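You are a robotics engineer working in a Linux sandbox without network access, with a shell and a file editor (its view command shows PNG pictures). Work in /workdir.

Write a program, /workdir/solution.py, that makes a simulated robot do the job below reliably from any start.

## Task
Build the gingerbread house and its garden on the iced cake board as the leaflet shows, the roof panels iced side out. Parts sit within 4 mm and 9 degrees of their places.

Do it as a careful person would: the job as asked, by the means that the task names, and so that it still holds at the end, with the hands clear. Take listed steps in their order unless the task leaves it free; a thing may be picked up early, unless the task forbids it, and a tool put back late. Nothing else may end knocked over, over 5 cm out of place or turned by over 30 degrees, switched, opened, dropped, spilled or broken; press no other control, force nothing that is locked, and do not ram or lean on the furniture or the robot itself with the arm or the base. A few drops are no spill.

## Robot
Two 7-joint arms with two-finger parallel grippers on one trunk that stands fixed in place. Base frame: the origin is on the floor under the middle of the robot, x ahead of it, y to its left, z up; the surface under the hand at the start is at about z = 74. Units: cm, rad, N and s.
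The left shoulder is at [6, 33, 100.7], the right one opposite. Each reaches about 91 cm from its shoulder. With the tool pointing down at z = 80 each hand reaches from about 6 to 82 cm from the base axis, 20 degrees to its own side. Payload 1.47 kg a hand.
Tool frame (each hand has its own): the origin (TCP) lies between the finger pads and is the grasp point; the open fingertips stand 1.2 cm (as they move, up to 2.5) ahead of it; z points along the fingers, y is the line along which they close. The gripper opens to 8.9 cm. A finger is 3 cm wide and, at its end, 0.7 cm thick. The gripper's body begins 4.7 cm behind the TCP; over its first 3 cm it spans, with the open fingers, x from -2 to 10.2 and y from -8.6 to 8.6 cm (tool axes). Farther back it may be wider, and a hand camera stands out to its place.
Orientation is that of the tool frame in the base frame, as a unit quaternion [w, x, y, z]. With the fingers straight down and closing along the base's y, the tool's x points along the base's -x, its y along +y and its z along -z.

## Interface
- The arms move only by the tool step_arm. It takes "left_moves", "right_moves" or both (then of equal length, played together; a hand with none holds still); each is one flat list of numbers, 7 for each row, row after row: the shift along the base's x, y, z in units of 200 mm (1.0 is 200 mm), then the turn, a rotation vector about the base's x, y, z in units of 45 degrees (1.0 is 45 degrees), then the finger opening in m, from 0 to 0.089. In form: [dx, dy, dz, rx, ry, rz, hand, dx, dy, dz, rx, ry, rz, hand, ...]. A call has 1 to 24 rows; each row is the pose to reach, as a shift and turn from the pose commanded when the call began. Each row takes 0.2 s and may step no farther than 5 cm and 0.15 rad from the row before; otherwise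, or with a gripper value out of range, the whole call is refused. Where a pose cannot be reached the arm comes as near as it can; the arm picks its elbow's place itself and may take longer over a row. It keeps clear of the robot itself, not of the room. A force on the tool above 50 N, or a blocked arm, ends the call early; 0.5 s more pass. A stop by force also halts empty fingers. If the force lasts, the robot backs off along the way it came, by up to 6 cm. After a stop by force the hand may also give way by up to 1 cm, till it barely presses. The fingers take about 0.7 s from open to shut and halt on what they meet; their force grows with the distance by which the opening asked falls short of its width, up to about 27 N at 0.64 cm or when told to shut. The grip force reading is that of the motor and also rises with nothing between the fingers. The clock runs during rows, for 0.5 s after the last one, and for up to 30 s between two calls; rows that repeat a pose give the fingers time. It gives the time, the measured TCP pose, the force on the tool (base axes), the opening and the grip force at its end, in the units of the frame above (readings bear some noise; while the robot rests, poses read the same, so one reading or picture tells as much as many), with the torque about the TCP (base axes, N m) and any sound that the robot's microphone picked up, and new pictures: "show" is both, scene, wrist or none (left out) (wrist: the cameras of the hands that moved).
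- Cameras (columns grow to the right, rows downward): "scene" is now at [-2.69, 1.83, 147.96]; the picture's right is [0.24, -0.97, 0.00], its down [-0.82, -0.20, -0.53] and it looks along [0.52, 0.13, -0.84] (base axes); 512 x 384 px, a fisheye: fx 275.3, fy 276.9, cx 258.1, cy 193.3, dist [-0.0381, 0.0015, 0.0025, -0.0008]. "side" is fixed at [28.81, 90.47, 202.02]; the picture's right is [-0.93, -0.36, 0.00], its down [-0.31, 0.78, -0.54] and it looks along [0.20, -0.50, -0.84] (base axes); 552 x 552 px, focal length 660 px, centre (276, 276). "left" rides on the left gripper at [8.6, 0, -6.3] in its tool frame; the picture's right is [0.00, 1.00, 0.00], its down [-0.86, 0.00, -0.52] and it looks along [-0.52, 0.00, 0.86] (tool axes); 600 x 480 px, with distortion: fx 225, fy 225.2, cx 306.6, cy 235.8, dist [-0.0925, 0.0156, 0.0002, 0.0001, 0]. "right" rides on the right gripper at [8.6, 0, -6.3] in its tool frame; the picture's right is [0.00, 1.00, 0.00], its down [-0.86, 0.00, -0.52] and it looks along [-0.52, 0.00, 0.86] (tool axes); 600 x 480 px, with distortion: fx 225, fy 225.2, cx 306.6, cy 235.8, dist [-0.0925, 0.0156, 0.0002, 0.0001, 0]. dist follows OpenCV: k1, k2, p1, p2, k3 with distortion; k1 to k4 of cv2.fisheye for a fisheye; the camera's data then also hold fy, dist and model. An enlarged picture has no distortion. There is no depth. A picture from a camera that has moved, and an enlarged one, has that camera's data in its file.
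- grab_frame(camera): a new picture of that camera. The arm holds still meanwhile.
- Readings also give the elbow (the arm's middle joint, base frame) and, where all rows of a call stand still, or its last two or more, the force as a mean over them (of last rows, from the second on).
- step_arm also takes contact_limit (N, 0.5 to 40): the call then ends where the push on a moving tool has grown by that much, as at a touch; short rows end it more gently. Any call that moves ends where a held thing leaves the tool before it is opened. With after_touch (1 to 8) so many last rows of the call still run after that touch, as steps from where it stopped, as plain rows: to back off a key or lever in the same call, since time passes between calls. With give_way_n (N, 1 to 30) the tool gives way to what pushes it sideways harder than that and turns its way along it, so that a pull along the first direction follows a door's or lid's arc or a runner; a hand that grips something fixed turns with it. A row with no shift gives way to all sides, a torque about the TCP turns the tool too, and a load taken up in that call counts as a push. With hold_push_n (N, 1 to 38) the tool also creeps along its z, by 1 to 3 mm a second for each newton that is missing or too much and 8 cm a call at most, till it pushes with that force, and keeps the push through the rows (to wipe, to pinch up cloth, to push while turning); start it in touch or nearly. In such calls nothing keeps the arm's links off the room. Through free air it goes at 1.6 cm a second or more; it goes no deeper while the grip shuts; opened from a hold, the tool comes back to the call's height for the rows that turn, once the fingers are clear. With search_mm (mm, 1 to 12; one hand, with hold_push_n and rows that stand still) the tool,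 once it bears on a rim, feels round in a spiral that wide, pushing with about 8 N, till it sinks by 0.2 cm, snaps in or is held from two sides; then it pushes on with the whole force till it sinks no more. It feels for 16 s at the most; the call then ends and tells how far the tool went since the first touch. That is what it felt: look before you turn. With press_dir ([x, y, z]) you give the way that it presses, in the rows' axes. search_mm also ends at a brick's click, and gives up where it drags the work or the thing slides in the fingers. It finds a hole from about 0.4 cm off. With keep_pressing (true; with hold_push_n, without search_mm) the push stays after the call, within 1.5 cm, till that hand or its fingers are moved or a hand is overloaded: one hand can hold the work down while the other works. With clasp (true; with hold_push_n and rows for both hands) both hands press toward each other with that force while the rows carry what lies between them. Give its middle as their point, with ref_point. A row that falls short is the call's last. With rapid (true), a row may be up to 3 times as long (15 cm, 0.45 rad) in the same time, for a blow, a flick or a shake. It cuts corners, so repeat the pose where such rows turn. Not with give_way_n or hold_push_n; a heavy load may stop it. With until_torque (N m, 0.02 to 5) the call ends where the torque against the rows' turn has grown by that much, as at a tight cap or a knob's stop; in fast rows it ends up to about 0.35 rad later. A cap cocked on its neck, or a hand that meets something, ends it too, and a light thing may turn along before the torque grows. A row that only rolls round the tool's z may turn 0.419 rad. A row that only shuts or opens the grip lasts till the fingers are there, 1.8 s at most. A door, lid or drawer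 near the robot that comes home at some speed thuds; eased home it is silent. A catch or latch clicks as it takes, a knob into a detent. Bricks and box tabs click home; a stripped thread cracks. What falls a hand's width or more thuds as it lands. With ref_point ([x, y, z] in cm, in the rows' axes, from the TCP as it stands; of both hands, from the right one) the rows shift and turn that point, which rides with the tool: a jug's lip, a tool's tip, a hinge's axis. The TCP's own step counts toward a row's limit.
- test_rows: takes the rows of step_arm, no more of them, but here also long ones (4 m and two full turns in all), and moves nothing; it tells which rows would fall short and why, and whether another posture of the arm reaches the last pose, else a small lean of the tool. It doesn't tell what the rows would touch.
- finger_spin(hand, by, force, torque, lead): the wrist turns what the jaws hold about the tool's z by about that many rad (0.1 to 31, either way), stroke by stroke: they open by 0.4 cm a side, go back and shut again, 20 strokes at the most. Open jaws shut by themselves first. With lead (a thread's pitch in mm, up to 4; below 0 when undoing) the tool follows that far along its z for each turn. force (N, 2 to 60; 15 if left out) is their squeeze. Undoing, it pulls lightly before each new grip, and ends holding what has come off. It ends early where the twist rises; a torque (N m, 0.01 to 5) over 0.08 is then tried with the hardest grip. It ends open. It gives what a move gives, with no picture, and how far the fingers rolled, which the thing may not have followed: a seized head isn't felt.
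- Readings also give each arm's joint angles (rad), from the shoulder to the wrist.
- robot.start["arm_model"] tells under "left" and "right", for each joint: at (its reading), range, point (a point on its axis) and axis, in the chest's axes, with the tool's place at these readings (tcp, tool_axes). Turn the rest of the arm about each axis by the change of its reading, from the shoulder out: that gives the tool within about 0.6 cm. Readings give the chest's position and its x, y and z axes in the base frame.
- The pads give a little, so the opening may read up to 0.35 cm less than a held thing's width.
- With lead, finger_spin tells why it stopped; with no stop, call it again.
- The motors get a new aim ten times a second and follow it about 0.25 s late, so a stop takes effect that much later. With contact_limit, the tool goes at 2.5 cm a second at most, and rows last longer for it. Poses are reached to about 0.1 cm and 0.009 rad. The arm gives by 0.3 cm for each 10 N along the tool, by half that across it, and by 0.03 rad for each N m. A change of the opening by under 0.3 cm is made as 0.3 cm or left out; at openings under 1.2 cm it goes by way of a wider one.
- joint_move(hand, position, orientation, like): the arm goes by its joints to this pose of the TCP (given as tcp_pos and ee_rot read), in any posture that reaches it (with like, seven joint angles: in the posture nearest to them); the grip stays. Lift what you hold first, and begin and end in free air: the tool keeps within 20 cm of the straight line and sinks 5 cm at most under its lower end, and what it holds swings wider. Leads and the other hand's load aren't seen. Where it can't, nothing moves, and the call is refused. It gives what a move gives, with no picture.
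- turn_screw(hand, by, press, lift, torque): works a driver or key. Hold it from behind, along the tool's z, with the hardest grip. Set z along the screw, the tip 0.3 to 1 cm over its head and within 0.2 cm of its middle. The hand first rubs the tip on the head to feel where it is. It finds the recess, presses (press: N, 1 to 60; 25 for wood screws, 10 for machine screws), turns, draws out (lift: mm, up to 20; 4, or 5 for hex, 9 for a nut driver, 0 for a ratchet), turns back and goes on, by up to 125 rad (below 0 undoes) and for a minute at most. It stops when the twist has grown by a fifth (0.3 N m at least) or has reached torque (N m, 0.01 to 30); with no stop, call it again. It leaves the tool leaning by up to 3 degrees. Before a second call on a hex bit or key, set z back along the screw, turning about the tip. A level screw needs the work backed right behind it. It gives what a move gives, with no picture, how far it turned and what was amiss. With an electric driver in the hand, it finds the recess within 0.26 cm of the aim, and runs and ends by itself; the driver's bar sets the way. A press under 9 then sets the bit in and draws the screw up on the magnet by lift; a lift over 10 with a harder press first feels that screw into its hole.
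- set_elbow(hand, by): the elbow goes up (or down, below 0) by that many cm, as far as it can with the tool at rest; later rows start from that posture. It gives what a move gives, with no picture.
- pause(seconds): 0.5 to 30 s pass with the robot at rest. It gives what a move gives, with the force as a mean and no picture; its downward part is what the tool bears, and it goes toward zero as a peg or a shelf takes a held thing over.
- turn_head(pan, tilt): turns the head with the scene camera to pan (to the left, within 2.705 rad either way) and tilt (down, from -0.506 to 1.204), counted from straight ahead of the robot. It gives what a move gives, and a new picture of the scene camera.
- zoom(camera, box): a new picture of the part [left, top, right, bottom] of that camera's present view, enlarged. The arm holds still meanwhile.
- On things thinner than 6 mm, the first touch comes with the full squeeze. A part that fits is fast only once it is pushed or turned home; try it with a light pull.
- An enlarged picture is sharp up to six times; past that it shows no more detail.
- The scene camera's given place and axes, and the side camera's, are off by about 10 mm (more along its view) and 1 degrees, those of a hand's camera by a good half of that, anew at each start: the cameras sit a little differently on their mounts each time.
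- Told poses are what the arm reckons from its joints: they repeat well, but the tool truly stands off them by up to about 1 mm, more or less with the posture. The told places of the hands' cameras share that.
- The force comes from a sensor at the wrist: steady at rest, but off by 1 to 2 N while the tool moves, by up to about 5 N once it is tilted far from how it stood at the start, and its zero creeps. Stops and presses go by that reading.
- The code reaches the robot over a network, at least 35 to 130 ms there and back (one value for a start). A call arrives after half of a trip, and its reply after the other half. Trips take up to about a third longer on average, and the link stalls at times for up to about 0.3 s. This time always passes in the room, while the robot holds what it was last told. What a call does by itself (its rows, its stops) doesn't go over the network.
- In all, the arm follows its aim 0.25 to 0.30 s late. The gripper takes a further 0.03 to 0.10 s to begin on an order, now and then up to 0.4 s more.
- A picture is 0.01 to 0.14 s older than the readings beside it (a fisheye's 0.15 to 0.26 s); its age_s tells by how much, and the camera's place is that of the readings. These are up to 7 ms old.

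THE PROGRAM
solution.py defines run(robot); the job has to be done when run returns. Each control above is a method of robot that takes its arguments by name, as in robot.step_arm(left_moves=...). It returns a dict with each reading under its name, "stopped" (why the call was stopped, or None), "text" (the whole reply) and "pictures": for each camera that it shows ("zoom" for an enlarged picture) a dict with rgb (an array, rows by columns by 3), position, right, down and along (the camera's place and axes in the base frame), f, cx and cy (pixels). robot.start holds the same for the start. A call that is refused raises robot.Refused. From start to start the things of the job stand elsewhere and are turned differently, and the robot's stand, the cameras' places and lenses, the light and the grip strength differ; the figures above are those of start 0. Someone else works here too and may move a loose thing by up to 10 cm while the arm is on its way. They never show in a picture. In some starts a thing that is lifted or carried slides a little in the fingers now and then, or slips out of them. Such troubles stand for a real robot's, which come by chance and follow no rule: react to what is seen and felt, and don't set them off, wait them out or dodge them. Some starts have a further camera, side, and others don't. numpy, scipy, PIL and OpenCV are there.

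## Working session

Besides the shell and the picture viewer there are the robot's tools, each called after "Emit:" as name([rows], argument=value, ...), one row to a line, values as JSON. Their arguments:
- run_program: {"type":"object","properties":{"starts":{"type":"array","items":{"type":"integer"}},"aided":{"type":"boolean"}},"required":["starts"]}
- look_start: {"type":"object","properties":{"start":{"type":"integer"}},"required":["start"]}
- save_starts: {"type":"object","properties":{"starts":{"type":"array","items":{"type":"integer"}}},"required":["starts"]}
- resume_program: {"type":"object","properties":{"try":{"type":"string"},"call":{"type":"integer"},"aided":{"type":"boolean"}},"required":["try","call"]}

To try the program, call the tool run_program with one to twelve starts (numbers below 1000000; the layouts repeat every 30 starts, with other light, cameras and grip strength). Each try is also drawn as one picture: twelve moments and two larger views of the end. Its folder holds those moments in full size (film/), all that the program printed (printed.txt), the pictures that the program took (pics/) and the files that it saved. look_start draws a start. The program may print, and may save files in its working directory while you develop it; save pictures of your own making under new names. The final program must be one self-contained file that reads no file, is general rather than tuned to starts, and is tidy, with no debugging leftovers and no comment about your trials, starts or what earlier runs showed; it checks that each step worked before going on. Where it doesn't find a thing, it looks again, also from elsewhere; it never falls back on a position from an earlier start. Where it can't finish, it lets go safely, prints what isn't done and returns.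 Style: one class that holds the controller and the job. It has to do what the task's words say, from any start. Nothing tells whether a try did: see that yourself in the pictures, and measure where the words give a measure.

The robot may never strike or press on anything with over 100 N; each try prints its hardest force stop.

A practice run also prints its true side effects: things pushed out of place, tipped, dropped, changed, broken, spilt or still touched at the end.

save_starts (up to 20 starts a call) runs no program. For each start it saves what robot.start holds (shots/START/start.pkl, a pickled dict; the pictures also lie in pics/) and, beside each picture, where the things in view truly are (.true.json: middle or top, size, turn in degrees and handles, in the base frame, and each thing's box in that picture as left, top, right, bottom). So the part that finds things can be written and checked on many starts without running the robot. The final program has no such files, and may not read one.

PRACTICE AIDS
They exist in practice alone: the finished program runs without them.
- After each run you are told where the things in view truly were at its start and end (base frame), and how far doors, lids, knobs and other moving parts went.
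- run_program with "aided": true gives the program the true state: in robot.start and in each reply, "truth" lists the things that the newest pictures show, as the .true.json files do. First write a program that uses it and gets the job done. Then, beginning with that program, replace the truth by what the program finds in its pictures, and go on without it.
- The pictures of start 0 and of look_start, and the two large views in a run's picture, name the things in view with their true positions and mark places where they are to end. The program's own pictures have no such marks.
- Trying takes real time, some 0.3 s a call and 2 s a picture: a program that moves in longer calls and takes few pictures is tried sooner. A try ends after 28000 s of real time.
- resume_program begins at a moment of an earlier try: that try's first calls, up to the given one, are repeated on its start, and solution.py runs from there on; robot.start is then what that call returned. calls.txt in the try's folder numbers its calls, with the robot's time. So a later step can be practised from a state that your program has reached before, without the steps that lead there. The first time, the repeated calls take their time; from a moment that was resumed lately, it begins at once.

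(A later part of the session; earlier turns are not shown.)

```bash
cd /workdir; cat src/h_layout.py src/j_panels.py
```

```text
    # ------------------------------------------------------------ bringing the plates within reach

    def strays(self):
        """The parts that stand or lie on the table itself."""
        return [part for part in self.parts if part.on is None and part.local is not None]

    def corners(self, thing):
        """The outline of a plate on the table, or of a square round a part."""
        if any(thing is plate for plate in self.plates):
            return apply(thing.local, thing.bodies[0][0].verts)[:, :2]
        return self.middle(thing)[:2] + (thing.size / 2 + 0.3) * grid((-1, 1), (-1, 1))

    def apart(self, a, b, offsets):
        """The gap between the outlines of two things, with b shifted by the offsets."""
        axes = np.array([(np.cos(turn), np.sin(turn)) for thing in (a, b)
                         for turn in np.radians(heading(self.pose(thing)[:3, 0]) + np.arange(0, 360, 90))])
        gaps = (self.corners(b) @ axes.T).min(0) - (self.corners(a) @ axes.T).max(0)
        return np.max(gaps + offsets[..., :2] @ axes.T, axis=-1)

    def passes(self, a, b, start, end, margin=1.5):
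        """Whether b gets by a on its way from one offset to another."""
        start, end = np.broadcast_arrays(start, end)
        least = min(margin, self.apart(a, b, np.zeros(2)) - 0.2)
        return self.apart(a, b, np.linspace(start, end, 14)).min(0) > least

    def effort(self, plate, shifts):
        """For each shift of a plate, how hard the work at it would be, and the shift itself."""
        far = norm(shifts, axis=1)
        total = 0.35 * far + 3 * (far > 0)
        for part in self.parts:
            if part.done or part.soft or plate is not self.board and (part.rack is not plate or part.loose):
                continue
            spots, lift = (self.places(part), part.entry + 2) if plate is self.board else ([part.home], 8)
            total += np.min([cost + sum(self.strain(part.rack.hand, shifted(raised(plate.local @ spot @ grasp, up), shifts))
                                        for up in (0, lift)) / 2
                             for spot in spots for cost, grasp in self.grasps(part)], axis=0)
        room = cv2.erode(np.uint8(self.table & ~self.barred), disc(1.5 / CELL))
        on_table = sample(room, on_plan(self.corners(plate) + shifts[:, None, :2]), cv2.INTER_NEAREST).all(1)
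        total[~on_table & (far > 0)] = np.inf
        for stray in self.strays():
            total += (30 if stray.stuck else 3) * ~self.passes(stray, plate, 0, shifts)
        return total

    def plan_layout(self):
        """The shifts, in their order, that bring every part and place within easy reach."""
        shifts = grid(np.arange(-36, 10, 1.5), np.arange(-30, 30.1, 1.5), (0,))
        efforts = [self.effort(plate, shifts) for plate in self.plates]
        best, plan = np.inf, None
        for index in np.argsort(efforts[0])[:250]:
            total, moves, board = efforts[0][index], [(self.board, shifts[index])], shifts[index]
            if total + efforts[1].min() + efforts[2].min() >= best:
                break
            for rack, effort in zip(self.plates[1:], efforts[1:]):
                before = self.passes(self.board, rack, 0, shifts) & self.passes(self.board, rack, shifts, shifts - board)
                after = self.passes(self.board, rack, 0, -board) & self.passes(self.board, rack, -board, shifts - board)
                tight = np.maximum(5 - self.apart(self.board, rack, shifts - board), 0) ** 2 / 5
                costs = np.where(before | after, effort + tight, np.inf)
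                choice = np.argmin(costs)
                total += costs[choice]
                moves.insert(len(moves) if after[choice] else 0, (rack, shifts[choice]))
            (first, one), (second, other) = (move for move in moves if move[0] is not self.board)
            if total < best and self.passes(first, second, 0, -one) and self.passes(first, second, -one, other - one):
                best, plan = total, moves
        if plan is None:
            raise Trouble("the board and the racks cannot be brought within reach")
        return [(plate, shift) for plate, shift in plan if shift.any()]

    def arrange(self):
        """Draws the board and the racks within easy reach, after clearing parts out of their way."""
        self.release()
        plan = self.plan_layout()
        log("   layout", [(plate.name, shift) for plate, shift in plan])
        swept = np.zeros(PLAN.size[::-1], np.uint8)
        for plate, shift in plan:
            outline = on_plan(np.vstack([self.corners(plate), self.corners(plate) + shift[:2]]))
            cv2.fillConvexPoly(swept, cv2.convexHull(np.int32(outline)), 1)
        for plate, shift in plan:
            for stray in self.strays():
                if not (stray.stuck or self.passes(stray, plate, 0, shift)):
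                    self.find(stray)
                    self.ferry(stray, swept > 0)
            self.drawn.append((plate, plate.local[:3, 3]))
            self.slide(plate, plate.local[:3, 3] + shift)

    def put_back(self):
        """Slides the board and the racks back to where they stood, as far as their ways are free."""
        while self.drawn:
            plate, origin = self.drawn[-1]
            others = [other for other in self.plates + self.strays() if other is not plate]
            for share in (1, 0.8, 0.6):
                shift = share * (origin - plate.local[:3, 3])
                if all(self.passes(other, plate, 0, shift, 0.3) for other in others):
                    self.slide(plate, plate.local[:3, 3] + shift)
                    break
            self.drawn.pop()

    def slide(self, plate, goal):
        """Pinches a pair of a plate's rails and draws the plate to a point of the table."""
        for _ in range(4):
            shift = (goal - plate.local[:3, 3]) * (1, 1, 0)
            if norm(shift) < 1.0:
                return
            hand, pinch = self.choose_pinch(plate, shift)
            hand.gap = 3.2
            self.travel(hand, raised(plate.local @ pinch, 7), rest=2)
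            before = plate.local
            if not self.track(plate, self.snap(hand)):
                self.inspect(plate, hand)
            if norm((plate.local - before)[:3, 3]) > 1.0:
                continue
            start = plate.local @ pinch
            self.glide(hand, raised(start, 7), raised(start, 5))
            if not self.feel(hand, raised(start, 0.3), 6, 0.3):
                self.feel(hand, raised(start, -0.35), 3, 0.08)
            log("   pinch", self.tool(hand)[2, 3] - start[2, 3], self.state[hand.name + "_contact_force"])
            if self.tool(hand)[2, 3] < start[2, 3] + 0.1 and 1.2 < self.grip(hand, 0) < 1.9:
                self.attach(plate, hand)
                self.lift(hand, 0.2)
                if plate is self.board and any(part.done for part in self.parts):
                    self.glide(hand, shifted(self.tool(hand), shift), stride=2.5)   # a slow pull rattles the roof
                else:
                    self.feel(hand, shifted(self.tool(hand), shift), 20, 0.5)
                log("   slid", self.state[hand.name + "_contact_force"], self.tool(hand)[2, 3] - start[2, 3])
                self.lift(hand, -0.2)
                self.attach(plate, None)
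            self.grip(hand, 2.8)
            self.lift(hand, 7, rest=2)
            if not self.track(plate, self.snap(hand)):
                self.inspect(plate, hand)
        raise Trouble(f"the {plate.name} does not slide")

    def choose_pinch(self, plate, shift):
        """The hand and its pose, in the plate's frame, for a pull that runs near the plate's middle."""
        relief, options = self.relief(), []
        for part in self.parts:
            if part.name not in ("wall", "fence", "man", "roof panel") or plate is not self.board and part.rack is not plate:
                continue
            if plate is self.board and part.name == "roof panel":
                continue
            spot, spare = part.place if plate is self.board else part.home, part.foot / 2 - 1.5
            spare = min(spare, 1.2) if plate is self.board else spare
            for along, turn, hand in itertools.product((-spare, -spare / 2, 0, spare / 2, spare), (0, 180), self.hands):
                pinch = spot @ hand_pose(along, 0, 2.68, turn)
                pose = plate.local @ pinch
                lever = abs(np.cross(unit(shift), pose[:3, 3] - plate.local[:3, 3])[2])
                way = shifted(pose, np.outer((0, 0.5, 1, 0, 1), shift) + np.outer((0, 0, 0, 7, 7), (0, 0, 1)))
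                twists = self.wrist(hand, way).twist
                cost = lever / 3 + self.strain(hand, way).max() + 0.3 * (hand is not self.busy)
                if cost < np.inf and np.ptp(twists) < 90:
                    options.append((cost + self.crowding(hand, pose, 3.2, relief) / 2, hand, pinch))
        cost, hand, pinch = min(options, key=lambda option: option[0], default=(np.inf, None, None))
        if cost == np.inf:
            raise Trouble(f"no hold on the {plate.name}")
        return hand, pinch


    # ------------------------------------------------------------ choosing how to hold a part

    @staticmethod
    def grasps(part):
        """The tool's poses, in a part's frame, with which the part can go into its place; each with its cost."""
        if part.name == "candy stick":
            return [(abs(x) / 2 + 5 * up, hand_pose(x, 0, part.grip + up, turn))
                    for turn in (0, 180) for x in (0, -2, 2, -4, 4) for up in (0, 0.15)]
        leans = (0,) if part.name == "roof panel" else (0, -12, 12, -24, 24)
        return [((lean / 12) ** 2, hand_pose(0, 0, part.grip, turn, lean)) for turn in (0, 180) for lean in leans]

    def holds(self, part):
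        """All ways to hold a panel or the stick: by its faces from any side, or edge to edge."""
        holds = [Record(cost=cost, grasp=grasp, gap=3.0, width=part.width) for cost, grasp in self.grasps(part)]
        middle = part.cloud.mean(0)
        for turn, lean, overlap in itertools.product((0, 180), range(0, 360, 15), (3.2, 2.0)):
            aimed = hand_pose(*middle, turn, lean)
            rim = apply(inv(aimed), part.bodies[0][0].verts)[:, 2].min()
            holds.append(Record(cost=3.7 - overlap, grasp=aimed @ frame(z=rim + overlap - 2.5), gap=3.0, width=part.width))
        for (height, across, width, gap), face, turn, lean in itertools.product(
                part.spans, (0, 180), (0, 180), (-55, -45, -30, 30, 45, 55)):
            corner = frame(z=height, yaw=face, roll=90) @ hand_pose(0, 0, 0.08 - THICK / 2, across + turn, lean)
            grasp = corner @ frame(x=-1.5 * np.sign(lean), z=-fingertip(width))
            holds.append(Record(cost=1.5, grasp=grasp, gap=gap, width=width))
        return holds

    @staticmethod
    def places(part):
        """Where on the board a part is let go. A roof panel stands steeper then, to leave the finger room."""
        if part.name == "roof panel":
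            return [part.place @ frame(y=THICK / 2, z=0.13, roll=11) @ frame(y=-THICK / 2)]
        return [raised(part.place, 0.55 * (part.name == "candy stick")) @ frame(yaw=yaw)
                for yaw in range(0, 360, 15 if part.soft else 180)]

    def choose_place(self, hand, part, grasp, relief):
        """The cost of putting a part down with a grasp, and which way round that is done best."""
        options = []
        for place in self.places(part):
            pose = self.board.local @ place @ grasp
            cost = self.strain(hand, pose) + self.strain(hand, raised(pose, part.entry + 1))
            if cost < np.inf and part.soft:
                cost += self.crowding(hand, raised(pose, 0.3), 2.6, relief)
            elif cost < np.inf:
                cost += self.crowding(hand, pose, 2.0, relief, part.name not in ON_RIDGE)
            options.append((cost, place))
        return min(options, key=lambda option: option[0])

    def plan_placing(self, part):
        """The best way to take a part as it stands and bring it straight to its place."""
        if part.soft:
            return self.plan_gumdrop(part, (self.board.local @ part.place)[None, :3, 3], part.entry + 0.05, (0,))
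        hand, relief, best = part.rack.hand, self.relief(part), Record(cost=np.inf)
        for cost, grasp in self.grasps(part):
            pose = self.pose(part) @ grasp
            cost += self.strain(hand, pose) + self.strain(hand, raised(pose, 6)) + self.crowding(hand, pose, 3.0, relief)
            if cost < best.cost and pose[2, 2] < -0.6:
                onward, place = self.choose_place(hand, part, grasp, relief)
                twists = self.wrist(hand, np.array([self.tool(hand), pose, self.board.local @ place @ grasp])).twist
                cost += onward + np.abs(np.diff(twists)).sum() / 400
                if cost < best.cost:
                    best = Record(cost=cost, hand=hand, grasp=grasp, gap=3.0, width=part.width,
                                  place=self.board.local @ place)
        return best

    def free_table(self, part, near, avoid=None):
        """How much room there is at each point of the plan, and some roomy points near a given one."""
        bare = self.table & (self.relief(part).exact < TABLE + 0.2) & (True if avoid is None else ~avoid)
        room = cv2.distanceTransform(np.uint8(bare), cv2.DIST_L2, 3) * CELL
        points, space = plan_points(8).reshape(-1, 3), room[::8, ::8].ravel()
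        costs = norm((points - near)[:, :2], axis=1) + 3 * np.maximum(part.size / 2 + 2 - space, 0)
        order = np.argsort(costs)
        return Record(room=room, points=points[order[space[order] > 4.5][:360:7]])

    @staticmethod
    def laid_out(part, attitude, free):
        """A panel or the stick in an attitude on each of the free points, in all turns that leave room round it."""
        places = shifted(TURNS @ attitude, free.points[:, None]).reshape(-1, 4, 4)
        points = part.cloud @ places[:, :3, :3].mT + places[:, None, :3, 3]
        return places[sample(free.room, on_plan(points), cv2.INTER_NEAREST).min(1) > 2.5]

    def free_hands(self, point):
        """The hands that hold nothing, the one that is handier for a point first."""
        hands = [hand for hand in self.hands if self.load(hand) is None]
        return sorted(hands, key=lambda hand: norm(point - hand.shoulder) - 12 * (hand is self.busy))

    def easiest(self, hand, poses, gap, relief, extra=0):
        """The cost of the best of many tool poses, and that pose."""
        poses = poses.reshape(-1, 4, 4)
        costs = self.strain(hand, poses) + self.strain(hand, raised(poses, 6)) + extra
        best, choice = np.inf, None
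        for index in np.argsort(costs)[:48]:
            if costs[index] < best:
                cost = costs[index] + self.crowding(hand, raised(poses[index], 0.1), gap, relief)
                if cost < best:
                    best, choice = cost, poses[index]
        return best, choice

    def plan_gumdrop(self, gumdrop, points, rim, tilts):
        """The best way to take a gumdrop and stand it on one of some points.

        The fingertips stay over a rim there. Let go at one of the tilts, it rocks back upright.
        Without tilts it is only moved, and put down as it lay.
        """
        pose, relief = self.pose(gumdrop), self.relief(gumdrop)
        waist = apply(pose, (0, 0, WAIST))
        up = pose[:3, 2] if tilts else np.array([0.0, 0.0, 1.0])
        facings = [TURNS] if up[2] > 0.98 else [frame(yaw=heading(up) + yaw)[None] for yaw in (0, 180)]
        best = Record(cost=np.inf)
        for facing, lean, tilt, offset in itertools.product(facings, range(-60, 49, 6), tilts or [0], (0, -0.55, 0.55, -1.1, 1.1)):
            axis = (facing[0] @ hand_pose(0, 0, 0, 0, lean))[:3, :3].T @ up
            upright = lean if len(facing) > 1 else np.degrees(np.arctan2(-axis[0], -axis[2]))
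            onward = upright - np.sign(upright) * tilt
            height = WAIST * np.cos(np.radians(tilt)) + 0.9 * np.sin(np.radians(tilt)) + 0.16 * (not tilts)
            leans = np.radians([lean, onward])
            rooms = np.array([waist[2] - self.floor_at(waist) - 0.1 - gumdrop.entry * (gumdrop.on is self.board), height - rim])
            depth = np.min((rooms - 1.5 * np.abs(np.sin(leans)) + offset * np.sin(leans)) / np.cos(leans))
            cost = np.sum(leans ** 2) * 2 + (tilt / 20) ** 2 + offset ** 2 / 3 + (max(0.5 - depth, 0) / 0.2) ** 2
            if abs(onward) > 62 or depth < 0.1 or cost > best.cost:
                continue
            pad = frame(-offset, 0, depth - 2.5)
            for hand in self.free_hands(waist):
                there, take = self.easiest(hand, shifted(facing @ hand_pose(0, 0, 0, 0, lean) @ pad, waist), 3.0, relief)
                if cost + there < best.cost:
                    goals = shifted(TURNS @ hand_pose(0, 0, height, 0, onward) @ pad, points[:, None])
                    back, goal = self.easiest(hand, goals, 2.6, relief)
                    total = cost + there + back + 0.3 * (hand is not self.busy)
                    if total < best.cost:
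                        place = goal @ inv(take) @ pose
                        best = Record(cost=total, hand=hand, grasp=inv(pose) @ take, gap=3.0, width=gumdrop.width,
                                      place=place, onward=back, rest=level(place, TABLE) if tilts else place)
        return best

    def access(self, places, hands, relief, holds):
        """For each of many places of a part, the cost of getting at it there with one of some holds."""
        ways = list(itertools.product(hands, holds))
        if not ways or not len(places):
            return np.inf
        strains = np.array([self.strain(hand, places @ hold.grasp) for hand, hold in ways])
        costs = np.full(len(places), np.inf)
        for index in np.argsort(strains.min(0))[:300]:
            way = strains[:, index].argmin()
            hand, hold = ways[way]
            pose = raised(places[index] @ hold.grasp, 0.1)
            costs[index] = strains[way, index] + self.crowding(hand, pose, hold.gap, relief)
        return costs

    def plan_turning(self, part, free):
        """The best way to bring a panel or the stick onto the free table: upright, on its side or flat.

        It is put down so that a hand gets at it for the next step.
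        """
        def downward(attitude, hold):
            return -attitude[2, :3] @ hold.grasp[:3, 2]

        def suits(attitude, hold):
            return downward(attitude, hold) > 0.55 and apply(attitude @ hold.grasp, hand_skin(hold.gap)[0])[:, 2].min() > -0.05

        def resting(attitude):
            corners = apply(attitude, part.bodies[0][0].verts)
            return shifted(attitude, -np.r_[corners.mean(0)[:2], corners[:, 2].min()])

        pose, relief, holds, best = self.pose(part), self.relief(part), self.holds(part), Record(cost=np.inf)
        attitudes = [(int(pitch % 180 > 0), resting(frame(pitch=pitch))) for pitch in part.stands]
        attitudes += [(2, resting(frame(roll=roll))) for roll in (-90, 90) if part.spans]
        for rank, attitude in attitudes:
            if best.cost < 30 * rank:
                break
            places = self.laid_out(part, attitude, free)
            suited = [hold for hold in holds if suits(attitude, hold)]
            if rank:
                onward = [hold for hold in suited if any(suits(aim, hold) for better, aim in attitudes if better < rank)]
            else:
                onward = [hold for hold in suited if downward(attitude, hold) > 0.99]
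            extra = self.access(places, self.hands if rank else [part.rack.hand], relief, onward)
            for hold, hand in itertools.product(suited, self.free_hands(pose[:3, 3])):
                steep = np.array([downward(pose, hold), downward(attitude, hold)])
                cost = 30 * rank + hold.cost + 4 * np.sum((1 - steep) ** 2) + 0.3 * (hand is not self.busy)
                if steep[0] > 0.55 and cost < best.cost:
                    cost += self.easiest(hand, pose @ hold.grasp, hold.gap, relief)[0]
                    if cost < best.cost:
                        back, goal = self.easiest(hand, places @ hold.grasp, hold.gap, relief, extra)
                        if cost + back < best.cost:
                            place = goal @ inv(hold.grasp)
                            best = Record(cost=cost + back, hand=hand, grasp=hold.grasp, gap=hold.gap, width=hold.width,
                                          place=place, rest=place)
        return best
```

```bash
cd /workdir; cat src/l_handle.py src/m_job.py
```

```text
    # ------------------------------------------------------------ taking parts and setting them down

    def squeeze(self, hand, part, width):
        """Shuts the fingers, on a gumdrop only lightly. Tells whether the part is between them."""
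        if hand.gap > width + 0.9:
            self.grip(hand, width + 0.6)
        if not part.soft:
            return -0.4 < self.grip(hand, 0) - width < 0.2 + 0.1 * width
        for gap in width - np.array([0.15, 0.19, 0.23, 0.27]):
            self.grip(hand, gap)
            if self.grip_force(hand) > 2.2 and self.opening(hand) > gap + 0.04:
                return True
            self.grip(hand, gap + 0.4)
        return False

    def close_on(self, hand, part, grasp, width):
        """Lowers the open fingers over a part, shuts them and lifts it a little."""
        pose, gap = self.pose(part) @ grasp, hand.gap
        self.servo(hand, backed(pose, max(0, self.tool(hand)[2, 3] - pose[2, 3] - 2.5)), 0.08)
        self.feel(hand, pose, 4 if part.loose else 6, 0.35)
        if norm((self.tool(hand) - pose)[:3, 3]) < 0.25 and self.squeeze(hand, part, width):
            seen = inv(self.tool(hand)) @ self.pose(part)
            part.on, part.local = hand, inv(grasp)
            part.local[[0, 2], 3] = seen[[0, 2], 3]
            log("   gripped", hand.gap, self.opening(hand), self.grip_force(hand))
            self.lift(hand, 2, stride=0.8)
            return
        log("   missed", six_of(inv(pose) @ self.tool(hand)), self.opening(hand), self.grip_force(hand))
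        self.grip(hand, gap)
        self.glide(hand, backed(self.tool(hand), 5), stride=1.5)
        part.loose = True
        raise Trouble(f"the {part.name} did not come between the fingers")

    def pick(self, part, plan):
        """Looks once more from above a part, and takes it."""
        hand = plan.hand
        hand.gap = plan.gap
        self.travel(hand, self.within_reach(hand, backed(self.pose(part) @ plan.grasp, 7)), rest=2)
        if not part.loose:
            view = self.confirm(part.rack, hand)
        else:
            view = self.snap(hand, np.vstack([self.extent(part) + 1.5 * way for way in grid((-1, 1), (-1, 1), (0,))]))
        if part.soft:
            self.fit(part, [view], (0.5, 0.5, 0, 0, 0, 0) if self.pose(part)[2, 2] > 0.7 else (0, 0.5, 0.5, 10, 0, 0), 0.5)
        elif part.name == "candy stick":
            self.fit(part, [view], (0.2, 0.2 if part.loose else 0.05, 0, 0, 0, 0.3), 0.3)
        elif part.loose:
            flat = abs(self.pose(part)[2, 1]) > 0.7
            self.fit(part, [view], (0.2, 0, 0.2, 0, 1, 0) if flat else (0.1, 0.2, 0, 0, 0, 1), 0.3)
        log("   coverage", round(self.coverage(part, [view]), 2), self.compare(part))
        if self.coverage(part, [view]) < 0.3:
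            self.lose(part)
            raise Trouble(f"the {part.name} is not where it was")
        self.close_on(hand, part, plan.grasp, plan.width)

    def let_go(self, hand, gap):
        self.grip(hand, gap)
        self.glide(hand, self.tool(hand) @ frame(z=-3.5), stride=0.6)
        self.lift(hand, 3.5, rest=2)

    def ferry(self, part, avoid=None):
        """Brings a loose part to a free and handy spot of the table, and stands it up there if it can."""
        handy = np.array([45.0, self.middle(part)[1] / 2 if part.soft else 15 * part.rack.hand.side, TABLE])
        free = self.free_table(part, handy, avoid)
        plan = self.plan_gumdrop(part, free.points, 0.1, (0, 15, 30)) if part.soft else self.plan_turning(part, free)
        if part.soft and plan.cost == np.inf:
            plan = self.plan_gumdrop(part, free.points, 0.1, ())
        part.stuck = plan.cost == np.inf
        if part.stuck:
            raise OutOfReach(f"no way to take the {part.name}")
        log("   ferry", round(plan.cost, 1), plan.hand.name, plan.gap, pose_text(plan.grasp), pose_text(plan.place))
        hand = plan.hand
        self.pick(part, plan)
        goal = plan.place @ inv(part.local)
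        self.travel(hand, self.within_reach(hand, raised(goal, 4)), rest=2)
        self.feel(hand, raised(goal, -0.05 if part.soft else -0.2), 3, 0.15)
        log("   set down", self.tool(hand)[2, 3] - goal[2, 3], self.compare(part))
        self.attach(part, None, plan.rest)
        self.let_go(hand, plan.gap)

    def stand(self, hand, part):
        """Stands the held part upright on a free spot of the table close by, and opens the fingers."""
        here, foot = self.tool(hand), -part.bodies[0][0].verts[:, 2].min()
        free = self.free_table(part, here[:3, 3])
        places = shifted(TURNS, free.points[:, None]) if part.soft else self.laid_out(part, frame(z=foot), free)
        poses = places.reshape(-1, 4, 4) @ inv(part.local)
        detour = (norm((poses - here)[:, :2, 3], axis=1) / 15
                  + abs(self.wrist(hand, poses).twist - self.wrist(hand, here).twist) / 120)
        cost, goal = self.easiest(hand, poses, 2.0, self.relief(), detour)
        if cost == np.inf:
            raise Trouble(f"no room to stand the {part.name}")
        self.travel(hand, self.within_reach(hand, raised(goal, 4.5)), rest=2)
        self.feel(hand, raised(goal, -0.3), 3, 0.15)
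        log("   stood at", self.tool(hand)[2, 3] - goal[2, 3], round(cost, 1), self.compare(part))
        self.attach(part, None, level(self.pose(part), TABLE + foot))
        part.loose = True
        self.grip(hand, min(self.opening(hand) + 1.15, 8.9))

    def release(self):
        """Puts down whatever the hands hold: upright on a free spot, or else right below."""
        for hand in self.hands:
            part = self.load(hand)
            if part is not None:
                with contextlib.suppress(Trouble):
                    self.stand(hand, part)
                if self.held(part):
                    self.feel(hand, raised(self.tool(hand), TABLE - self.tool(hand)[2, 3]), 3, 0.4)
                    self.lose(part)
                self.let_go(hand, max(hand.gap, min(self.opening(hand) + 0.4, 8.9)))

    def regrip(self, hand, part):
        """Takes a panel anew that may have slid in the fingers."""
        grasp = inv(part.local)
        self.stand(hand, part)
        turn, lean = 180 * round(heading(-grasp[:3, 0]) / 180), np.degrees(np.arcsin(-grasp[2, 0]))
        self.close_on(hand, part, hand_pose(0, 0, part.grip, turn, lean), part.width)

    def check_icing(self, hand, part):
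        """Looks at a face of a standing roof panel, and notes which way round the panel stands."""
        face = apply(self.pose(part), grid(np.arange(-4, 4.1, 0.1), (0,), np.arange(4.5, 7.5, 0.1)))
        hand.gap = 3.0
        for side in (-1, 1):
            normal = side * self.pose(part)[:3, 1]
            sides = heading(normal) - heading(hand.shoulder - face.mean(0)) + np.array([0, 25, -25])
            pose = next(self.vantages(hand, face.mean(0) + 0.9 * normal, 18, (35, 45, 55), sides), None)
            if pose is not None:
                view = self.look_from(hand, pose, face.mean(0), 8)
                pixels = project(view, apply(self.eye(view), face + normal * THICK / 2))
                if sample(np.float32(self.coloured(view, "brown")), pixels).mean() < 0.45:
                    break
                pattern = np.ptp(np.percentile(sample(view.logs, pixels) @ (-1, 0, 1), (25, 90)))
                log("   icing", side, pattern, view.n)
                if (pattern > 0.25) != (side < 0):
                    part.local = part.local @ frame(yaw=180)
                return
        if not part.loose:
            self.inspect(part.rack, hand)
        part.loose = True
        raise Trouble("the roof panel's faces are not to be seen")

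    def sink(self, hand, part, goal, way):
        """Lowers the held part against a way into its place, feeling for it on a rim. Tells whether it may be let go."""
        def left_over():
            return (self.tool(hand) - goal)[:3, 3] @ way

        start, hooked = shifted(goal, (part.entry + 0.4) * way), part.name == "roof panel"
        if not self.feel(hand, start, 5, 0.35):
            self.servo(hand, start)
            self.feel(hand, shifted(goal, -(0.04 if part.soft else 0.1) * way), 3 if part.soft or hooked else 7, 0.14)
        log("   sank", six_of(inv(goal) @ self.tool(hand)), round(left_over(), 2), self.state[hand.name + "_contact_force"], self.compare(part))
        if hooked:
            return left_over() < part.entry
        if part.soft or part.name == "candy stick":
            return True
        if part.entry == RAIL and 0.35 < left_over() < RAIL + 0.25:
            self.play(hand, np.eye(4), [np.eye(4)] * 4, hold_push_n=3, search_mm=5, press_dir=[0, 0, -1])
            log("   searched", six_of(inv(goal) @ self.tool(hand)), round(left_over(), 2), self.state[hand.name + "_contact_force"], self.compare(part))
        return left_over() < (0.35 if part.entry == RAIL else 1.0)

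    def settle(self, hand, gumdrop, pose):
        """Goes back to a gumdrop whose edge has caught on its ring, and moves it the way that it leans."""
        goal = shifted(pose, 0.12 * unit(self.pose(gumdrop)[:3, 2] * (1, 1, 0)))
        self.glide(hand, pose @ frame(z=-3.5))
        self.feel(hand, pose, 3, 0.3)
        if self.squeeze(hand, gumdrop, gumdrop.width):
            self.servo(hand, raised(goal, 0.1), 0.03)
            self.feel(hand, raised(goal, -0.1), 2, 0.07)

    def verify(self, part, views, leeway=1):
        """Whether pictures of the board show a part in its place. If not, the part counts as loose."""
        results = []
        for along in (0, -0.8, 0.8, -1.6, 1.6) if part.name in ON_RIDGE else (0,):
            self.attach(part, self.board, self.board.local @ part.place @ frame(x=along))
            support = self.fit(part, views, (0.3, 0.3, 0.1, 5, 5, 0) if part.soft else (0.4, 0.2, 0.2, 3, 3, 3), 0.5)
            results.append((support, self.coverage(part, views), part.local))
        support, coverage, part.local = max(results, key=lambda result: result[0] + result[1])
        hidden = sum(len(self.edge_marks(view, part, 0.1).points) for view in views) < 20
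        log("   verify", part.name, round(support, 2), round(coverage, 2), hidden, self.compare(part))
        part.loose = coverage < 0.3 or not (hidden or support > 0.35 and self.seated(part, leeway))
        return not part.loose

    def push(self, part, off):
        """Pushes a roof panel or the stick along the ridge by the end that stands out, if a hand gets there."""
        roof, outward = part.name == "roof panel", np.sign(off) * part.place[:3, 0]
        aside = (abs(off) + 1.0) * outward
        end = apply(part.place, (0, 0, 2.0 * roof)) + part.bodies[-1][0].verts[:, 0].max() * outward
        starts = np.array([hand_pose(*end + 1.55 * outward + aside, turn, 0, roll) @ frame(z=0.9 * roof - 2.6)
                           for turn in (90, 270) for roll in ((0, -15, 15, -30, 30) if roof else (0,))])
        relief = self.relief()
        cost, start, hand = min(((*self.easiest(hand, self.board.local @ starts, 0, relief), hand)
                                 for hand in self.hands), key=lambda option: option[0])
        log("   push", round(off, 2), round(cost, 1), hand.name)
        if cost < np.inf:
            hand.gap = 0
            self.travel(hand, self.within_reach(hand, raised(start, 7)), rest=2)
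            start = inv(self.board.local) @ start
            self.confirm(self.board, hand)
            if not self.feel(hand, self.board.local @ start, 3, 0.3):
                self.feel(hand, self.board.local @ shifted(start, -aside), 4, 0.1)
                log("   pushed", six_of(inv(self.board.local @ shifted(start, -aside)) @ self.tool(hand)), self.compare(part))
                self.glide(hand, self.board.local @ start, stride=0.6)
            self.lift(hand, 7, stride=1.5)

    def centre(self, part):
        """Looks down on a roof panel or the stick, and brings it to the middle of the ridge if it is off."""
        for bound in (0.22, 0.32, 0.38):
            point = apply(self.board.local @ part.place, part.cloud.mean(0)) * (1, 1, 0) + (0, 0, TABLE + 9)
            view = self.look_at(self.free_hands(point)[0], point, 13, 17)
            if not (self.track(self.board, view) and self.verify(part, [view], 1.5)):
                part.loose = True
                break
            off = self.misplacement(part)[0][0]
            if abs(off) < bound:
                return
            self.push(part, off)
        part.loose = True
        raise Trouble(f"the {part.name} is not on the middle of the ridge")

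    def put(self, hand, part, place):
        """Sets the held part into its place on the board and lets go, unless it does not go in."""
        def goal():
            return self.board.local @ place @ inv(part.local)

        def hover():
            return self.within_reach(hand, raised(shifted(goal(), part.entry * way), max(3.5, 7 - part.entry)))

        way = (self.board.local @ place)[:3, 2] if part.name == "roof panel" else np.array([0.0, 0.0, 1.0])
        self.travel(hand, hover(), rest=2)
        log("   hover", self.opening(hand), self.grip_force(hand), self.compare(part))
        self.confirm(self.board, hand)
        if part.soft:
            self.fit(part, [self.snap(hand, self.extent(part))], (0.1, 0.1, 0.05, 3, 3, 0), 0.3)
        if not self.sink(hand, part, goal(), way):
            self.glide(hand, shifted(self.tool(hand), 1.5 * way), hover(), stride=1.0)
            self.regrip(hand, part)
            raise Trouble(f"the {part.name} did not go into its place")
        self.attach(part, self.board, self.board.local @ part.place)
        part.loose = True
        for tries_left in (2, 1, 0):
            pose = self.tool(hand)
            self.let_go(hand, part.width + {"roof panel": 0.6, "candy stick": 0.5}.get(part.name, 1.0))
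            view = self.confirm(self.board, hand)
            if part.soft:
                view, wide = self.snap(hand, self.extent(part)), view
                view.camera = wide.camera
            if self.verify(part, [view]):
                return
            if not (tries_left and part.soft and norm(self.misplacement(part)[0]) < 0.4 and self.coverage(part, [view]) > 0.85):
                raise Trouble(f"the {part.name} does not sit in its place")
            self.settle(hand, part, pose)

    def fetch(self, part):
        """Takes a part so that it can go into its place, by way of the table if need be.

        Gives the plan for it, or nothing if the part turns out to sit in its place.
        """
        for attempt in range(4):
            if part.loose:
                self.find(part)
                if self.seated(part):
                    return None
            plan = self.plan_placing(part)
            if plan.cost < np.inf and part.name == "roof panel":
                self.check_icing(plan.hand, part)
                plan = self.plan_placing(part)
            if plan.cost < np.inf and not (part.soft and plan.onward > 3 and attempt == 0 and not part.stuck):
                log("   plan", round(plan.cost, 1), plan.hand.name, pose_text(self.pose(part)), pose_text(plan.grasp))
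                self.pick(part, plan)
                return plan
            if not part.loose:
                break
            self.ferry(part)
        raise OutOfReach(f"no way to bring the {part.name} to its place")

    def install(self, part):
        """Brings a part to its place."""
        if self.held(part) and self.opening(part.on) > part.width + 1:
            self.release()
        plan = None if self.held(part) else self.fetch(part)
        if self.held(part):
            cost, place = self.choose_place(part.on, part, inv(part.local), self.relief())
            if cost == np.inf and plan is None:
                raise OutOfReach(f"no way to place the {part.name}")
            self.put(part.on, part, place if cost < np.inf else inv(self.board.local) @ plan.place)

    # ------------------------------------------------------------ the whole job

    def persist(self, step, *arguments):
        """Does a step, and begins it anew after a trouble."""
        trouble = None
        for _ in range(8):
            try:
                if isinstance(trouble, OutOfReach) and step != self.arrange:
                    self.arrange()
                return step(*arguments)
            except (Trouble, self.robot.Refused) as error:
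                trouble = error
                log("TROUBLE", trouble); self.mark("trouble")
        raise Trouble(str(trouble))

    def review(self):
        """Looks the board over from several sides, and reopens the steps that no longer hold."""
        hand = self.free_hands(self.board.local[:3, 3])[0]
        hand.gap = 8.9
        self.inspect(self.board, hand)
        views = self.circle(hand, apply(self.board.local, (0, 0, ICING + 3)), 17, 24, (20, 35, 50), 3)
        if not views:
            raise Trouble("the board is not to be seen")
        for part in self.parts:
            part.done = self.verify(part, views, 2.2) and abs(self.misplacement(part)[0][0]) < 0.6
            part.loose = not part.done
            if part.done:
                part.local = part.place
        return all(part.done for part in self.parts)

    def finish(self, part):
        """Installs a part, unless that would mean pulling it out from under another."""
        if any(other.done and other.name == CARRIES.get(part.name) for other in self.parts):
            self.find(part)
            if not self.seated(part):
                raise Trouble(f"the {part.name} has shifted under the parts on it")
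        else:
            self.install(part)
        if part.name in ON_RIDGE:
            self.centre(part)
        self.attach(part, self.board, self.board.local @ part.place)
        part.done, part.loose = True, False

    def work(self):
        self.persist(self.survey)
        self.mark("surveyed")
        self.persist(self.arrange)
        self.mark("arranged")
        self.build()

    def build(self):
        for _ in range(4):
            for part in self.parts:
                if not part.done:
                    self.persist(self.finish, part)
                    self.mark("put " + part.name)
            if self.persist(self.review):
                if not self.drawn:
                    return
                self.persist(self.put_back)
                self.mark("back")
                if self.persist(self.review):
                    return

    def run(self):
        """Does the job, takes the hands away, and tells what is left undone."""
        for step in (self.work, self.release, self.put_back, self.withdraw):
            try:
                step()
            except (Trouble, self.robot.Refused) as trouble:
                print(f"Gave up: {trouble}.")
        undone = [part.name for part in self.parts if not part.done]
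        print(f"Not done: {', '.join(undone)}." if undone else "The house and its garden are built.")


def run(robot):
    Builder(robot).run()
```

```bash
cd /workdir; cat src/k_loose.py src/z_dev.py
```

```text
    # ------------------------------------------------------------ finding loose parts

    def rest_poses(self, point):
        """How a gumdrop may rest with its middle at a point, each way with the slack that is left to it."""
        standing = frame(*point[:2], self.floor_at(point))
        lying = [standing @ frame(z=0.85, yaw=yaw, pitch=93) @ frame(z=-0.8) for yaw in range(0, 360, 45)]
        return [(standing, (1, 1, 0, 0, 0, 0))] + [(pose, (0, 1, 1, 30, 0, 0)) for pose in lying]

    def recognise(self, gumdrop, views, point):
        """Fits a gumdrop to close pictures: standing, lying or, failing that, leaning on something."""
        (standing, slack), *lying = self.rest_poses(point)
        leaning = (0.5, 0.5, 0.5, 25, 25, 0)
        results = []
        for pose, slack in [(standing, slack), (standing, leaning), *lying, *((pose, leaning) for pose, _ in lying)]:
            gumdrop.on, gumdrop.local = None, pose
            results.append((self.fit(gumdrop, views, slack, 0.45) - 0.08 * (slack is leaning), gumdrop.local))
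            support, best = max(results, key=lambda result: result[0])
            if support > (0.9 if len(results) < 2 + len(lying) else 0.75):
                break
        self.attach(gumdrop, self.carrier_at(point), best)
        if support < 0.45:
            self.lose(gumdrop)
        return support >= 0.45

    def examine_gumdrop(self, hand, gumdrop, point):
        views = self.circle(hand, point, 5, 14, (10, 30, 45, 60), 2)
        return any(self.recognise(gumdrop, views, seen) for view in views for seen in self.blobs(view, gumdrop)[:2])

    def agreement(self, part, clues, poses):
        """For many poses of a part, how well it lies on its colour and covers the unexplained patches."""
        total = 0
        for clue in clues:
            seen = np.float32(self.eye(clue.view) @ poses)
            points = np.float32(part.cloud) @ seen[:, :3, :3].mT + seen[:, None, :3, 3]
            pixels = np.float32(project(clue.view, points))
            hidden = ~inside(clue.view, pixels) | (sample(clue.near, pixels, cv2.INTER_NEAREST) * (points[..., 2] - 0.8) > 1)
            total += np.where(hidden, 0.7, sample(clue.colour, pixels)).mean(1) / len(clues)
            squares = (dot(pixels, pixels)[..., None] - 2 * pixels @ clue.spots.T).min(1) + dot(clue.spots, clue.spots)
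            apart = np.sqrt(np.abs(squares)) * points[..., 2].mean(1, keepdims=True) / clue.view.f
            total += clue.weight * np.mean(1 / (1 + (apart / (0.3 + part.size / 16)) ** 4), axis=1)
        return total - np.maximum(TABLE - (poses[:, 2, :3] @ part.cloud.T).min(1) - poses[:, 2, 3], 0)

    def climb(self, part, clues, poses):
        """Betters each of some poses by random steps that grow finer. Gives them with the best first."""
        middle = frame(*part.cloud.mean(0))
        for step in np.geomspace(1, 0.1, 18):
            steps = self.chance.normal(0, step * np.repeat([part.size / 16, 14], 3), (len(poses), 10, 6))
            steps[:, 0] = 0
            tried = poses[:, None] @ middle @ nudge(steps) @ inv(middle)
            merits = self.agreement(part, clues, tried.reshape(-1, 4, 4)).reshape(len(poses), -1)
            poses = tried[np.arange(len(poses)), merits.argmax(1)]
        return poses[np.argsort(-merits.max(1))]

    def clues(self, part, views):
        """For each picture that shows an unexplained patch of a part's colour, what it tells of the part."""
        clues = []
        for view in views:
            every, fresh, near = self.stains(view, part)
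            count, labels, stats, _ = cv2.connectedComponentsWithStats(cv2.morphologyEx(fresh, cv2.MORPH_OPEN, disc(1)))
            if count > 1:
                areas = stats[1:, cv2.CC_STAT_AREA]
                spots = np.argwhere(np.isin(labels, 1 + np.flatnonzero(areas > areas.max() / 4)))[:, ::-1]
                clues.append(Record(view=view, near=np.float32(near), colour=cv2.GaussianBlur(np.float32(every), (0, 0), 2),
                                    spots=np.float32(self.chance.choice(spots, 40)), weight=len(spots) ** 0.5))
        total = sum(clue.weight for clue in clues)
        for clue in clues:
            clue.weight /= total
        return clues

    def locate(self, part, views, point, guess):
        """Finds a panel or the stick, in whatever attitude, from several pictures of a point."""
        clues = self.clues(part, views)
        if len(clues) < 2:
            return False
        middle = frame(*part.cloud.mean(0))
        spread = self.chance.normal(0, (2, 2, 3, 90, 90, 90), (1500, 6))
        poses = shifted(nudge(spread), point + (0, 0, 2)) @ inv(middle)
        poses = self.climb(part, clues, poses[np.argsort(-self.agreement(part, clues, poses))[:20]])
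        poses = self.climb(part, clues, np.array([poses[0] @ middle @ frame(pitch=pitch) @ inv(middle)
                                                  for pitch in range(0, 360, 20)]))
        starts = []
        for pose in poses:
            if len(starts) < 3 and all(angle_between(pose[:3, 2], other[:3, 2]) > 30 for other in starts):
                starts.append(pose)
        results = []
        for start in starts + [guess] * (guess is not None):
            part.local = start
            support = self.fit(part, views, (0.6, 0.6, 0.6, 8, 8, 8), 0.6)
            merit = self.agreement(part, clues, part.local[None])[0]
            log("   located", round(merit, 2), round(support, 2), pose_text(part.local))
            results.append((merit + support / 2, part.local))
        merit, pose = max(results, key=lambda result: result[0])
        part.local = None
        return merit > 1.7 and self.note(part, pose)

    def examine_panel(self, hand, part, point, guess):
        """Tries the poses in which a panel or the stick is likely to be, and then all others."""
        views = self.circle(hand, point + (0, 0, 2), 3 + 0.7 * part.size, 12 + part.size, (10, 25, 40, 55), 3)
        middle = part.cloud.mean(0)
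        for pose in (guess, self.board.local @ part.place, part.rack.local @ part.home):
            if views and pose is not None and norm((apply(pose, middle) - point)[:2]) < 3:
                part.local = pose
                support = self.fit(part, views, (0.4, 0.4, 0.2, 3, 3, 3), 0.5)
                log("   expected", round(support, 2), round(self.coverage(part, views), 2))
                if support > (0.4 if part.name == "candy stick" else 0.6) and self.coverage(part, views) > 0.5:
                    return self.note(part, part.local)
        part.local = None
        return self.locate(part, views, point, guess)

    def note(self, part, pose):
        """Takes a fitted pose for that of a panel or the stick, as far as the part can lie so."""
        middle = frame(*part.cloud.mean(0))
        if part.name == "candy stick":
            pose = frame(*pose[:3, 3], heading(pose[:3, 0]), -np.degrees(np.arcsin(pose[2, 0])))
        elif part.name == "roof panel" and pose[2, 2] < 0:
            pose = pose @ middle @ frame(pitch=180) @ inv(middle)
        corners = apply(pose, part.bodies[0][0].verts)
        sunk = self.floor_at(corners[corners[:, 2].argmin()]) - corners[:, 2].min()
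        self.attach(part, self.carrier_at(apply(pose, middle[:3, 3])), raised(pose, np.clip(sunk, 0, 0.5)))
        return True

    def examine(self, part, point, guess=None):
        """Takes a close look at a place. Tells whether the part is there."""
        for hand in self.free_hands(point):
            part.near, hand.gap = point, 6.0
            if self.examine_gumdrop(hand, part, point) if part.soft else self.examine_panel(hand, part, point, guess):
                return True
            if self.busy is hand:
                break
        return False

    def wide_views(self, near):
        """Pictures of the whole table, one by one, beginning above a point."""
        spots = grid((42, 68), (-45, -15, 15, 45), (TABLE,))
        for spot in [np.clip(near, spots.min(0), spots.max(0)), *sorted(spots, key=lambda spot: norm(spot - near))]:
            for hand in self.free_hands(spot):
                if hand.side * spot[1] > -8:
                    hand.gap = 8.9
                    yield self.overview(hand, *spot[:2])
                    break

    def find(self, part):
        """Finds how a loose part lies: where it was last seen, or else anywhere on the table."""
        guess = None if part.local is None else self.pose(part)
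        self.lose(part)
        if guess is not None and self.examine(part, part.near, guess):
            return
        near = self.plates[2].local[:3, 3] if part.near is None else part.near
        for view in self.wide_views(near):
            if any(self.examine(part, point) for point in self.blobs(view, part)[:2]):
                return
        part.near = near
        raise Trouble(f"the {part.name} is not to be found")

    def misplacement(self, part):
        """How far a part's middle is off, in the frame of its place, and by how much the part is turned."""
        miss = inv(self.board.local @ part.place) @ self.pose(part)
        middle = np.zeros(3) if part.soft else part.cloud.mean(0)
        lengthwise, upward = np.degrees(np.arccos(np.clip([abs(miss[0, 0]), miss[2, 2]], -1, 1)))
        angle = upward if part.soft else lengthwise if part.name == "candy stick" else max(lengthwise, upward)
        return apply(miss, middle) - middle, angle

    def seated(self, part, leeway=1):
        """Whether a part is in its place, or only needs a push along the ridge. Leeway widens the bounds."""
        shift, angle = self.misplacement(part)
        log("   misplacement", shift, round(angle, 1))
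        shift *= (0.1, 0.55, 0.75) if part.name in ON_RIDGE else 1
        return norm(shift) < (0.2 if part.soft else 0.36) * leeway and angle < 5 * leeway


# ======== development harness ========
import pickle, time, os, traceback, json
np.set_printoptions(suppress=True, linewidth=200, precision=2)
LOG = open('log.txt', 'w')
def log(*a):
    print(*a, file=LOG, flush=True)
TRACE = open('trace.pkl', 'wb') if LOG.name == 'log.txt' else None
class Counting:
    last = {}; owner = None
    def watch(s, truth):
        b = s.owner
        if not truth or b is None or b.board.local is None: return
        for i, p in enumerate(b.parts):
            if not p.done or p.soft or b.held(b.board): s.last.pop(i, None); continue
            V = np.vstack([sh.verts for sh, _ in p.bodies]); c = apply(b.pose(p), (V.min(0) + V.max(0)) / 2)
            t = min((t for t in truth if p.name in t['name']), key=lambda t: norm(t['centre'] - c), default=None)
            if t is None or i not in s.last and norm(t['centre'] - c) > 1: continue
            now = np.array(t['centre']); n = sum(p.name in t['name'] for t in truth)
            if i in s.last and norm(now - s.last[i]) > 0.15 and (n == 2 or p.name == 'candy stick' or norm(now - s.last[i]) < 3): log(f'   #{s.n} MOVED {p.name} {i}', (now - s.last[i]) @ b.board.local[:3, :3])
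            elif i in s.last: continue
            s.last[i] = now
    def __init__(s, robot, n=0): s.robot = robot; s.n = n; s.start = robot.start; s.Refused = robot.Refused; s.t = 0
    def __getattr__(s, name):
        def call(**k):
            r = getattr(s.robot, name)(**k); s.n += 1; s.t = r.get('t', s.t)
            if name != 'zoom':
                pickle.dump(dict(n=s.n, name=name, args=k, text=r.get('text'), state={a: b for a, b in r.items() if a not in ('pictures', 'text', 'arm_model')}), TRACE); TRACE.flush()
            s.watch(r.get('truth'))
            if r.get('stopped'): log(f'   #{s.n} stopped:', r['stopped'][:90])
            for line in r.get('text', '').split('\n'):
                if any(w in line.lower() for w in ('sound', 'heard', 'microphone', 'short', 'slid')): log(f'   #{s.n} text:', line[:200])
            return r
        return call
def overlay(b, v, k=1):
    bodies, near, owner = b.draw(v); im = cv2.resize(v.rgb[:, :, ::-1], None, fx=k, fy=k, interpolation=cv2.INTER_CUBIC)
    for i, body in enumerate(bodies):
        pts, out = outline_points(v, body.shape, body.pose, 4); c = apply(body.pose, pts); px = project(v, c)
        if not len(px): continue
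        ok = inside(v, px) & (sample(owner, px - 1.5 * out, cv2.INTER_NEAREST) == i) & (1 / np.maximum(sample(near, px - 1.5 * out, cv2.INTER_NEAREST), 1e-6) > c[:, 2] - 1.5)
        q = np.rint((px[ok] + 0.5) * k - 0.5).astype(int); im[q[:, 1], q[:, 0]] = (0, 255, 255) if body.thing is None else (255, 0, 255) if body.colour in ('rail', 'green', 'icing') else (0, 255, 0)
    return im[::-1, ::-1].copy()
def pose_text(P):
    return f'{P[:3,3]} ypr {Rotation.from_matrix(P[:3,:3]).as_euler("ZYX",degrees=True)}'
BOARD_OFF = np.zeros(3)
class Dev(Builder):
    def new_view(self, hand, picture):
        v = super().new_view(hand, picture); v.rgb = picture['rgb']; v.n = getattr(self.robot, 'n', 0)
        if hasattr(self.robot, 'n'):
            pickle.dump(dict(picture=picture, hand=hand.name, world=self.dump()), open(f'v{v.n:04d}.pkl', 'wb'))
        return v
    def dump(self):
        d = {k: v for k, v in self.__dict__.items() if k not in ('robot', 'views')}
        d['state'] = {k: v for k, v in self.state.items() if k not in ('pictures', 'text', 'arm_model')}
        import zlib
        return zlib.compress(pickle.dumps(d), 1)
    def restore(self, blob):
        import zlib
        self.__dict__.update(pickle.loads(zlib.decompress(blob)))
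        for t in self.parts:
            t.__dict__.update(vars(KINDS[t.name]))
            if not hasattr(t, 'stuck'): t.stuck = False
        if not hasattr(self, 'chance'):
            self.chance = np.random.default_rng(0); self.drawn = [(p, p.home) for p in self.drawn]
    def compare(self, thing):
        T = self.state.get('truth')
        if not T or 'gumdrop' in thing.name or 'rack' in thing.name or thing.local is None: return ''
        V = np.vstack([sh.verts for sh, _ in thing.bodies]); P = self.pose(thing); c = apply(P, (V.min(0) + V.max(0)) / 2)
        t = min((t for t in T if thing.name in t['name']), key=lambda t: norm(t['centre'] - c), default=None)
        if t is None: return ''
        B = next((q for q in T if 'board' in q['name']), None); extra = ''
        if B is not None and hasattr(thing, 'place') and thing.on is self.board:
            yaw = heading(self.board.local[:3, 0]); yaw += (B['yaw'] - yaw + 90) % 180 - 90
            TB = frame(*B['centre'][:2], TABLE, yaw) @ shifted(np.eye(4), BOARD_OFF)
            extra = f" TRUE {apply(inv(TB), t['centre']) - apply(thing.place, (V.min(0) + V.max(0)) / 2)}"
        return extra + f" true-belief {(t['centre'] - c) @ P[:3, :3]} yaw {(t['yaw'] - heading(P[:3, 0]) + 90) % 180 - 90:.1f} tilt {t['tilt']}"
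    def servo(self, hand, goal, within=0.05):
        n = self.robot.n; super().servo(hand, goal, within); log(f'   servo {self.robot.n - n}x', six_of(inv(goal) @ self.tool(hand)))
    def reconcile(self, hand, sightings):
        w = super().reconcile(hand, sightings); log('   mount', hand.name, len(sightings), hand.mount, round(w, 1), self.compare(self.board)); return w
    def mark(self, name):
        open(f'c{self.robot.n:04d}.pkl', 'wb').write(self.dump())
        log(f'== #{self.robot.n} t={self.robot.t:.0f} cpu={time.process_time():.0f} real={time.time()-T0:.0f} {name}')
    def fit(self, thing, views, slack, reach):
        before = thing.local; s = super().fit(thing, views, slack, reach)
        if not getattr(self, 'quiet', 0): log(f'   fit {thing.name} v{[v.n for v in views]} reach {reach} support {s:.2f} moved {six_of(inv(before) @ thing.local)}', self.compare(thing))
        if hasattr(self.robot, 'n'): cv2.imwrite(f'v{views[-1].n:04d}.jpg', overlay(self, views[-1]))
        return s
T0 = time.time()
def run(robot):
    b = Dev.__new__(Dev) if RESUME else Dev(Counting(robot))
    if RESUME:
        state = robot.start; b.robot = Counting(robot)
        base = f'/workdir/runs/{RESUME[0]}/%s{RESUME[1]:04d}.pkl'
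        b.restore(open(base % 'c', 'rb').read() if os.path.exists(base % 'c') else pickle.load(open(base % 'v', 'rb'))['world']); b.robot.n = RESUME[1]
        if 'left_tcp_pos' in state: b.state = state
    b.robot.owner = b
    try:
        script(b)
    except Exception:
        log(traceback.format_exc()); print(traceback.format_exc()[-300:])
    b.mark('end')
```

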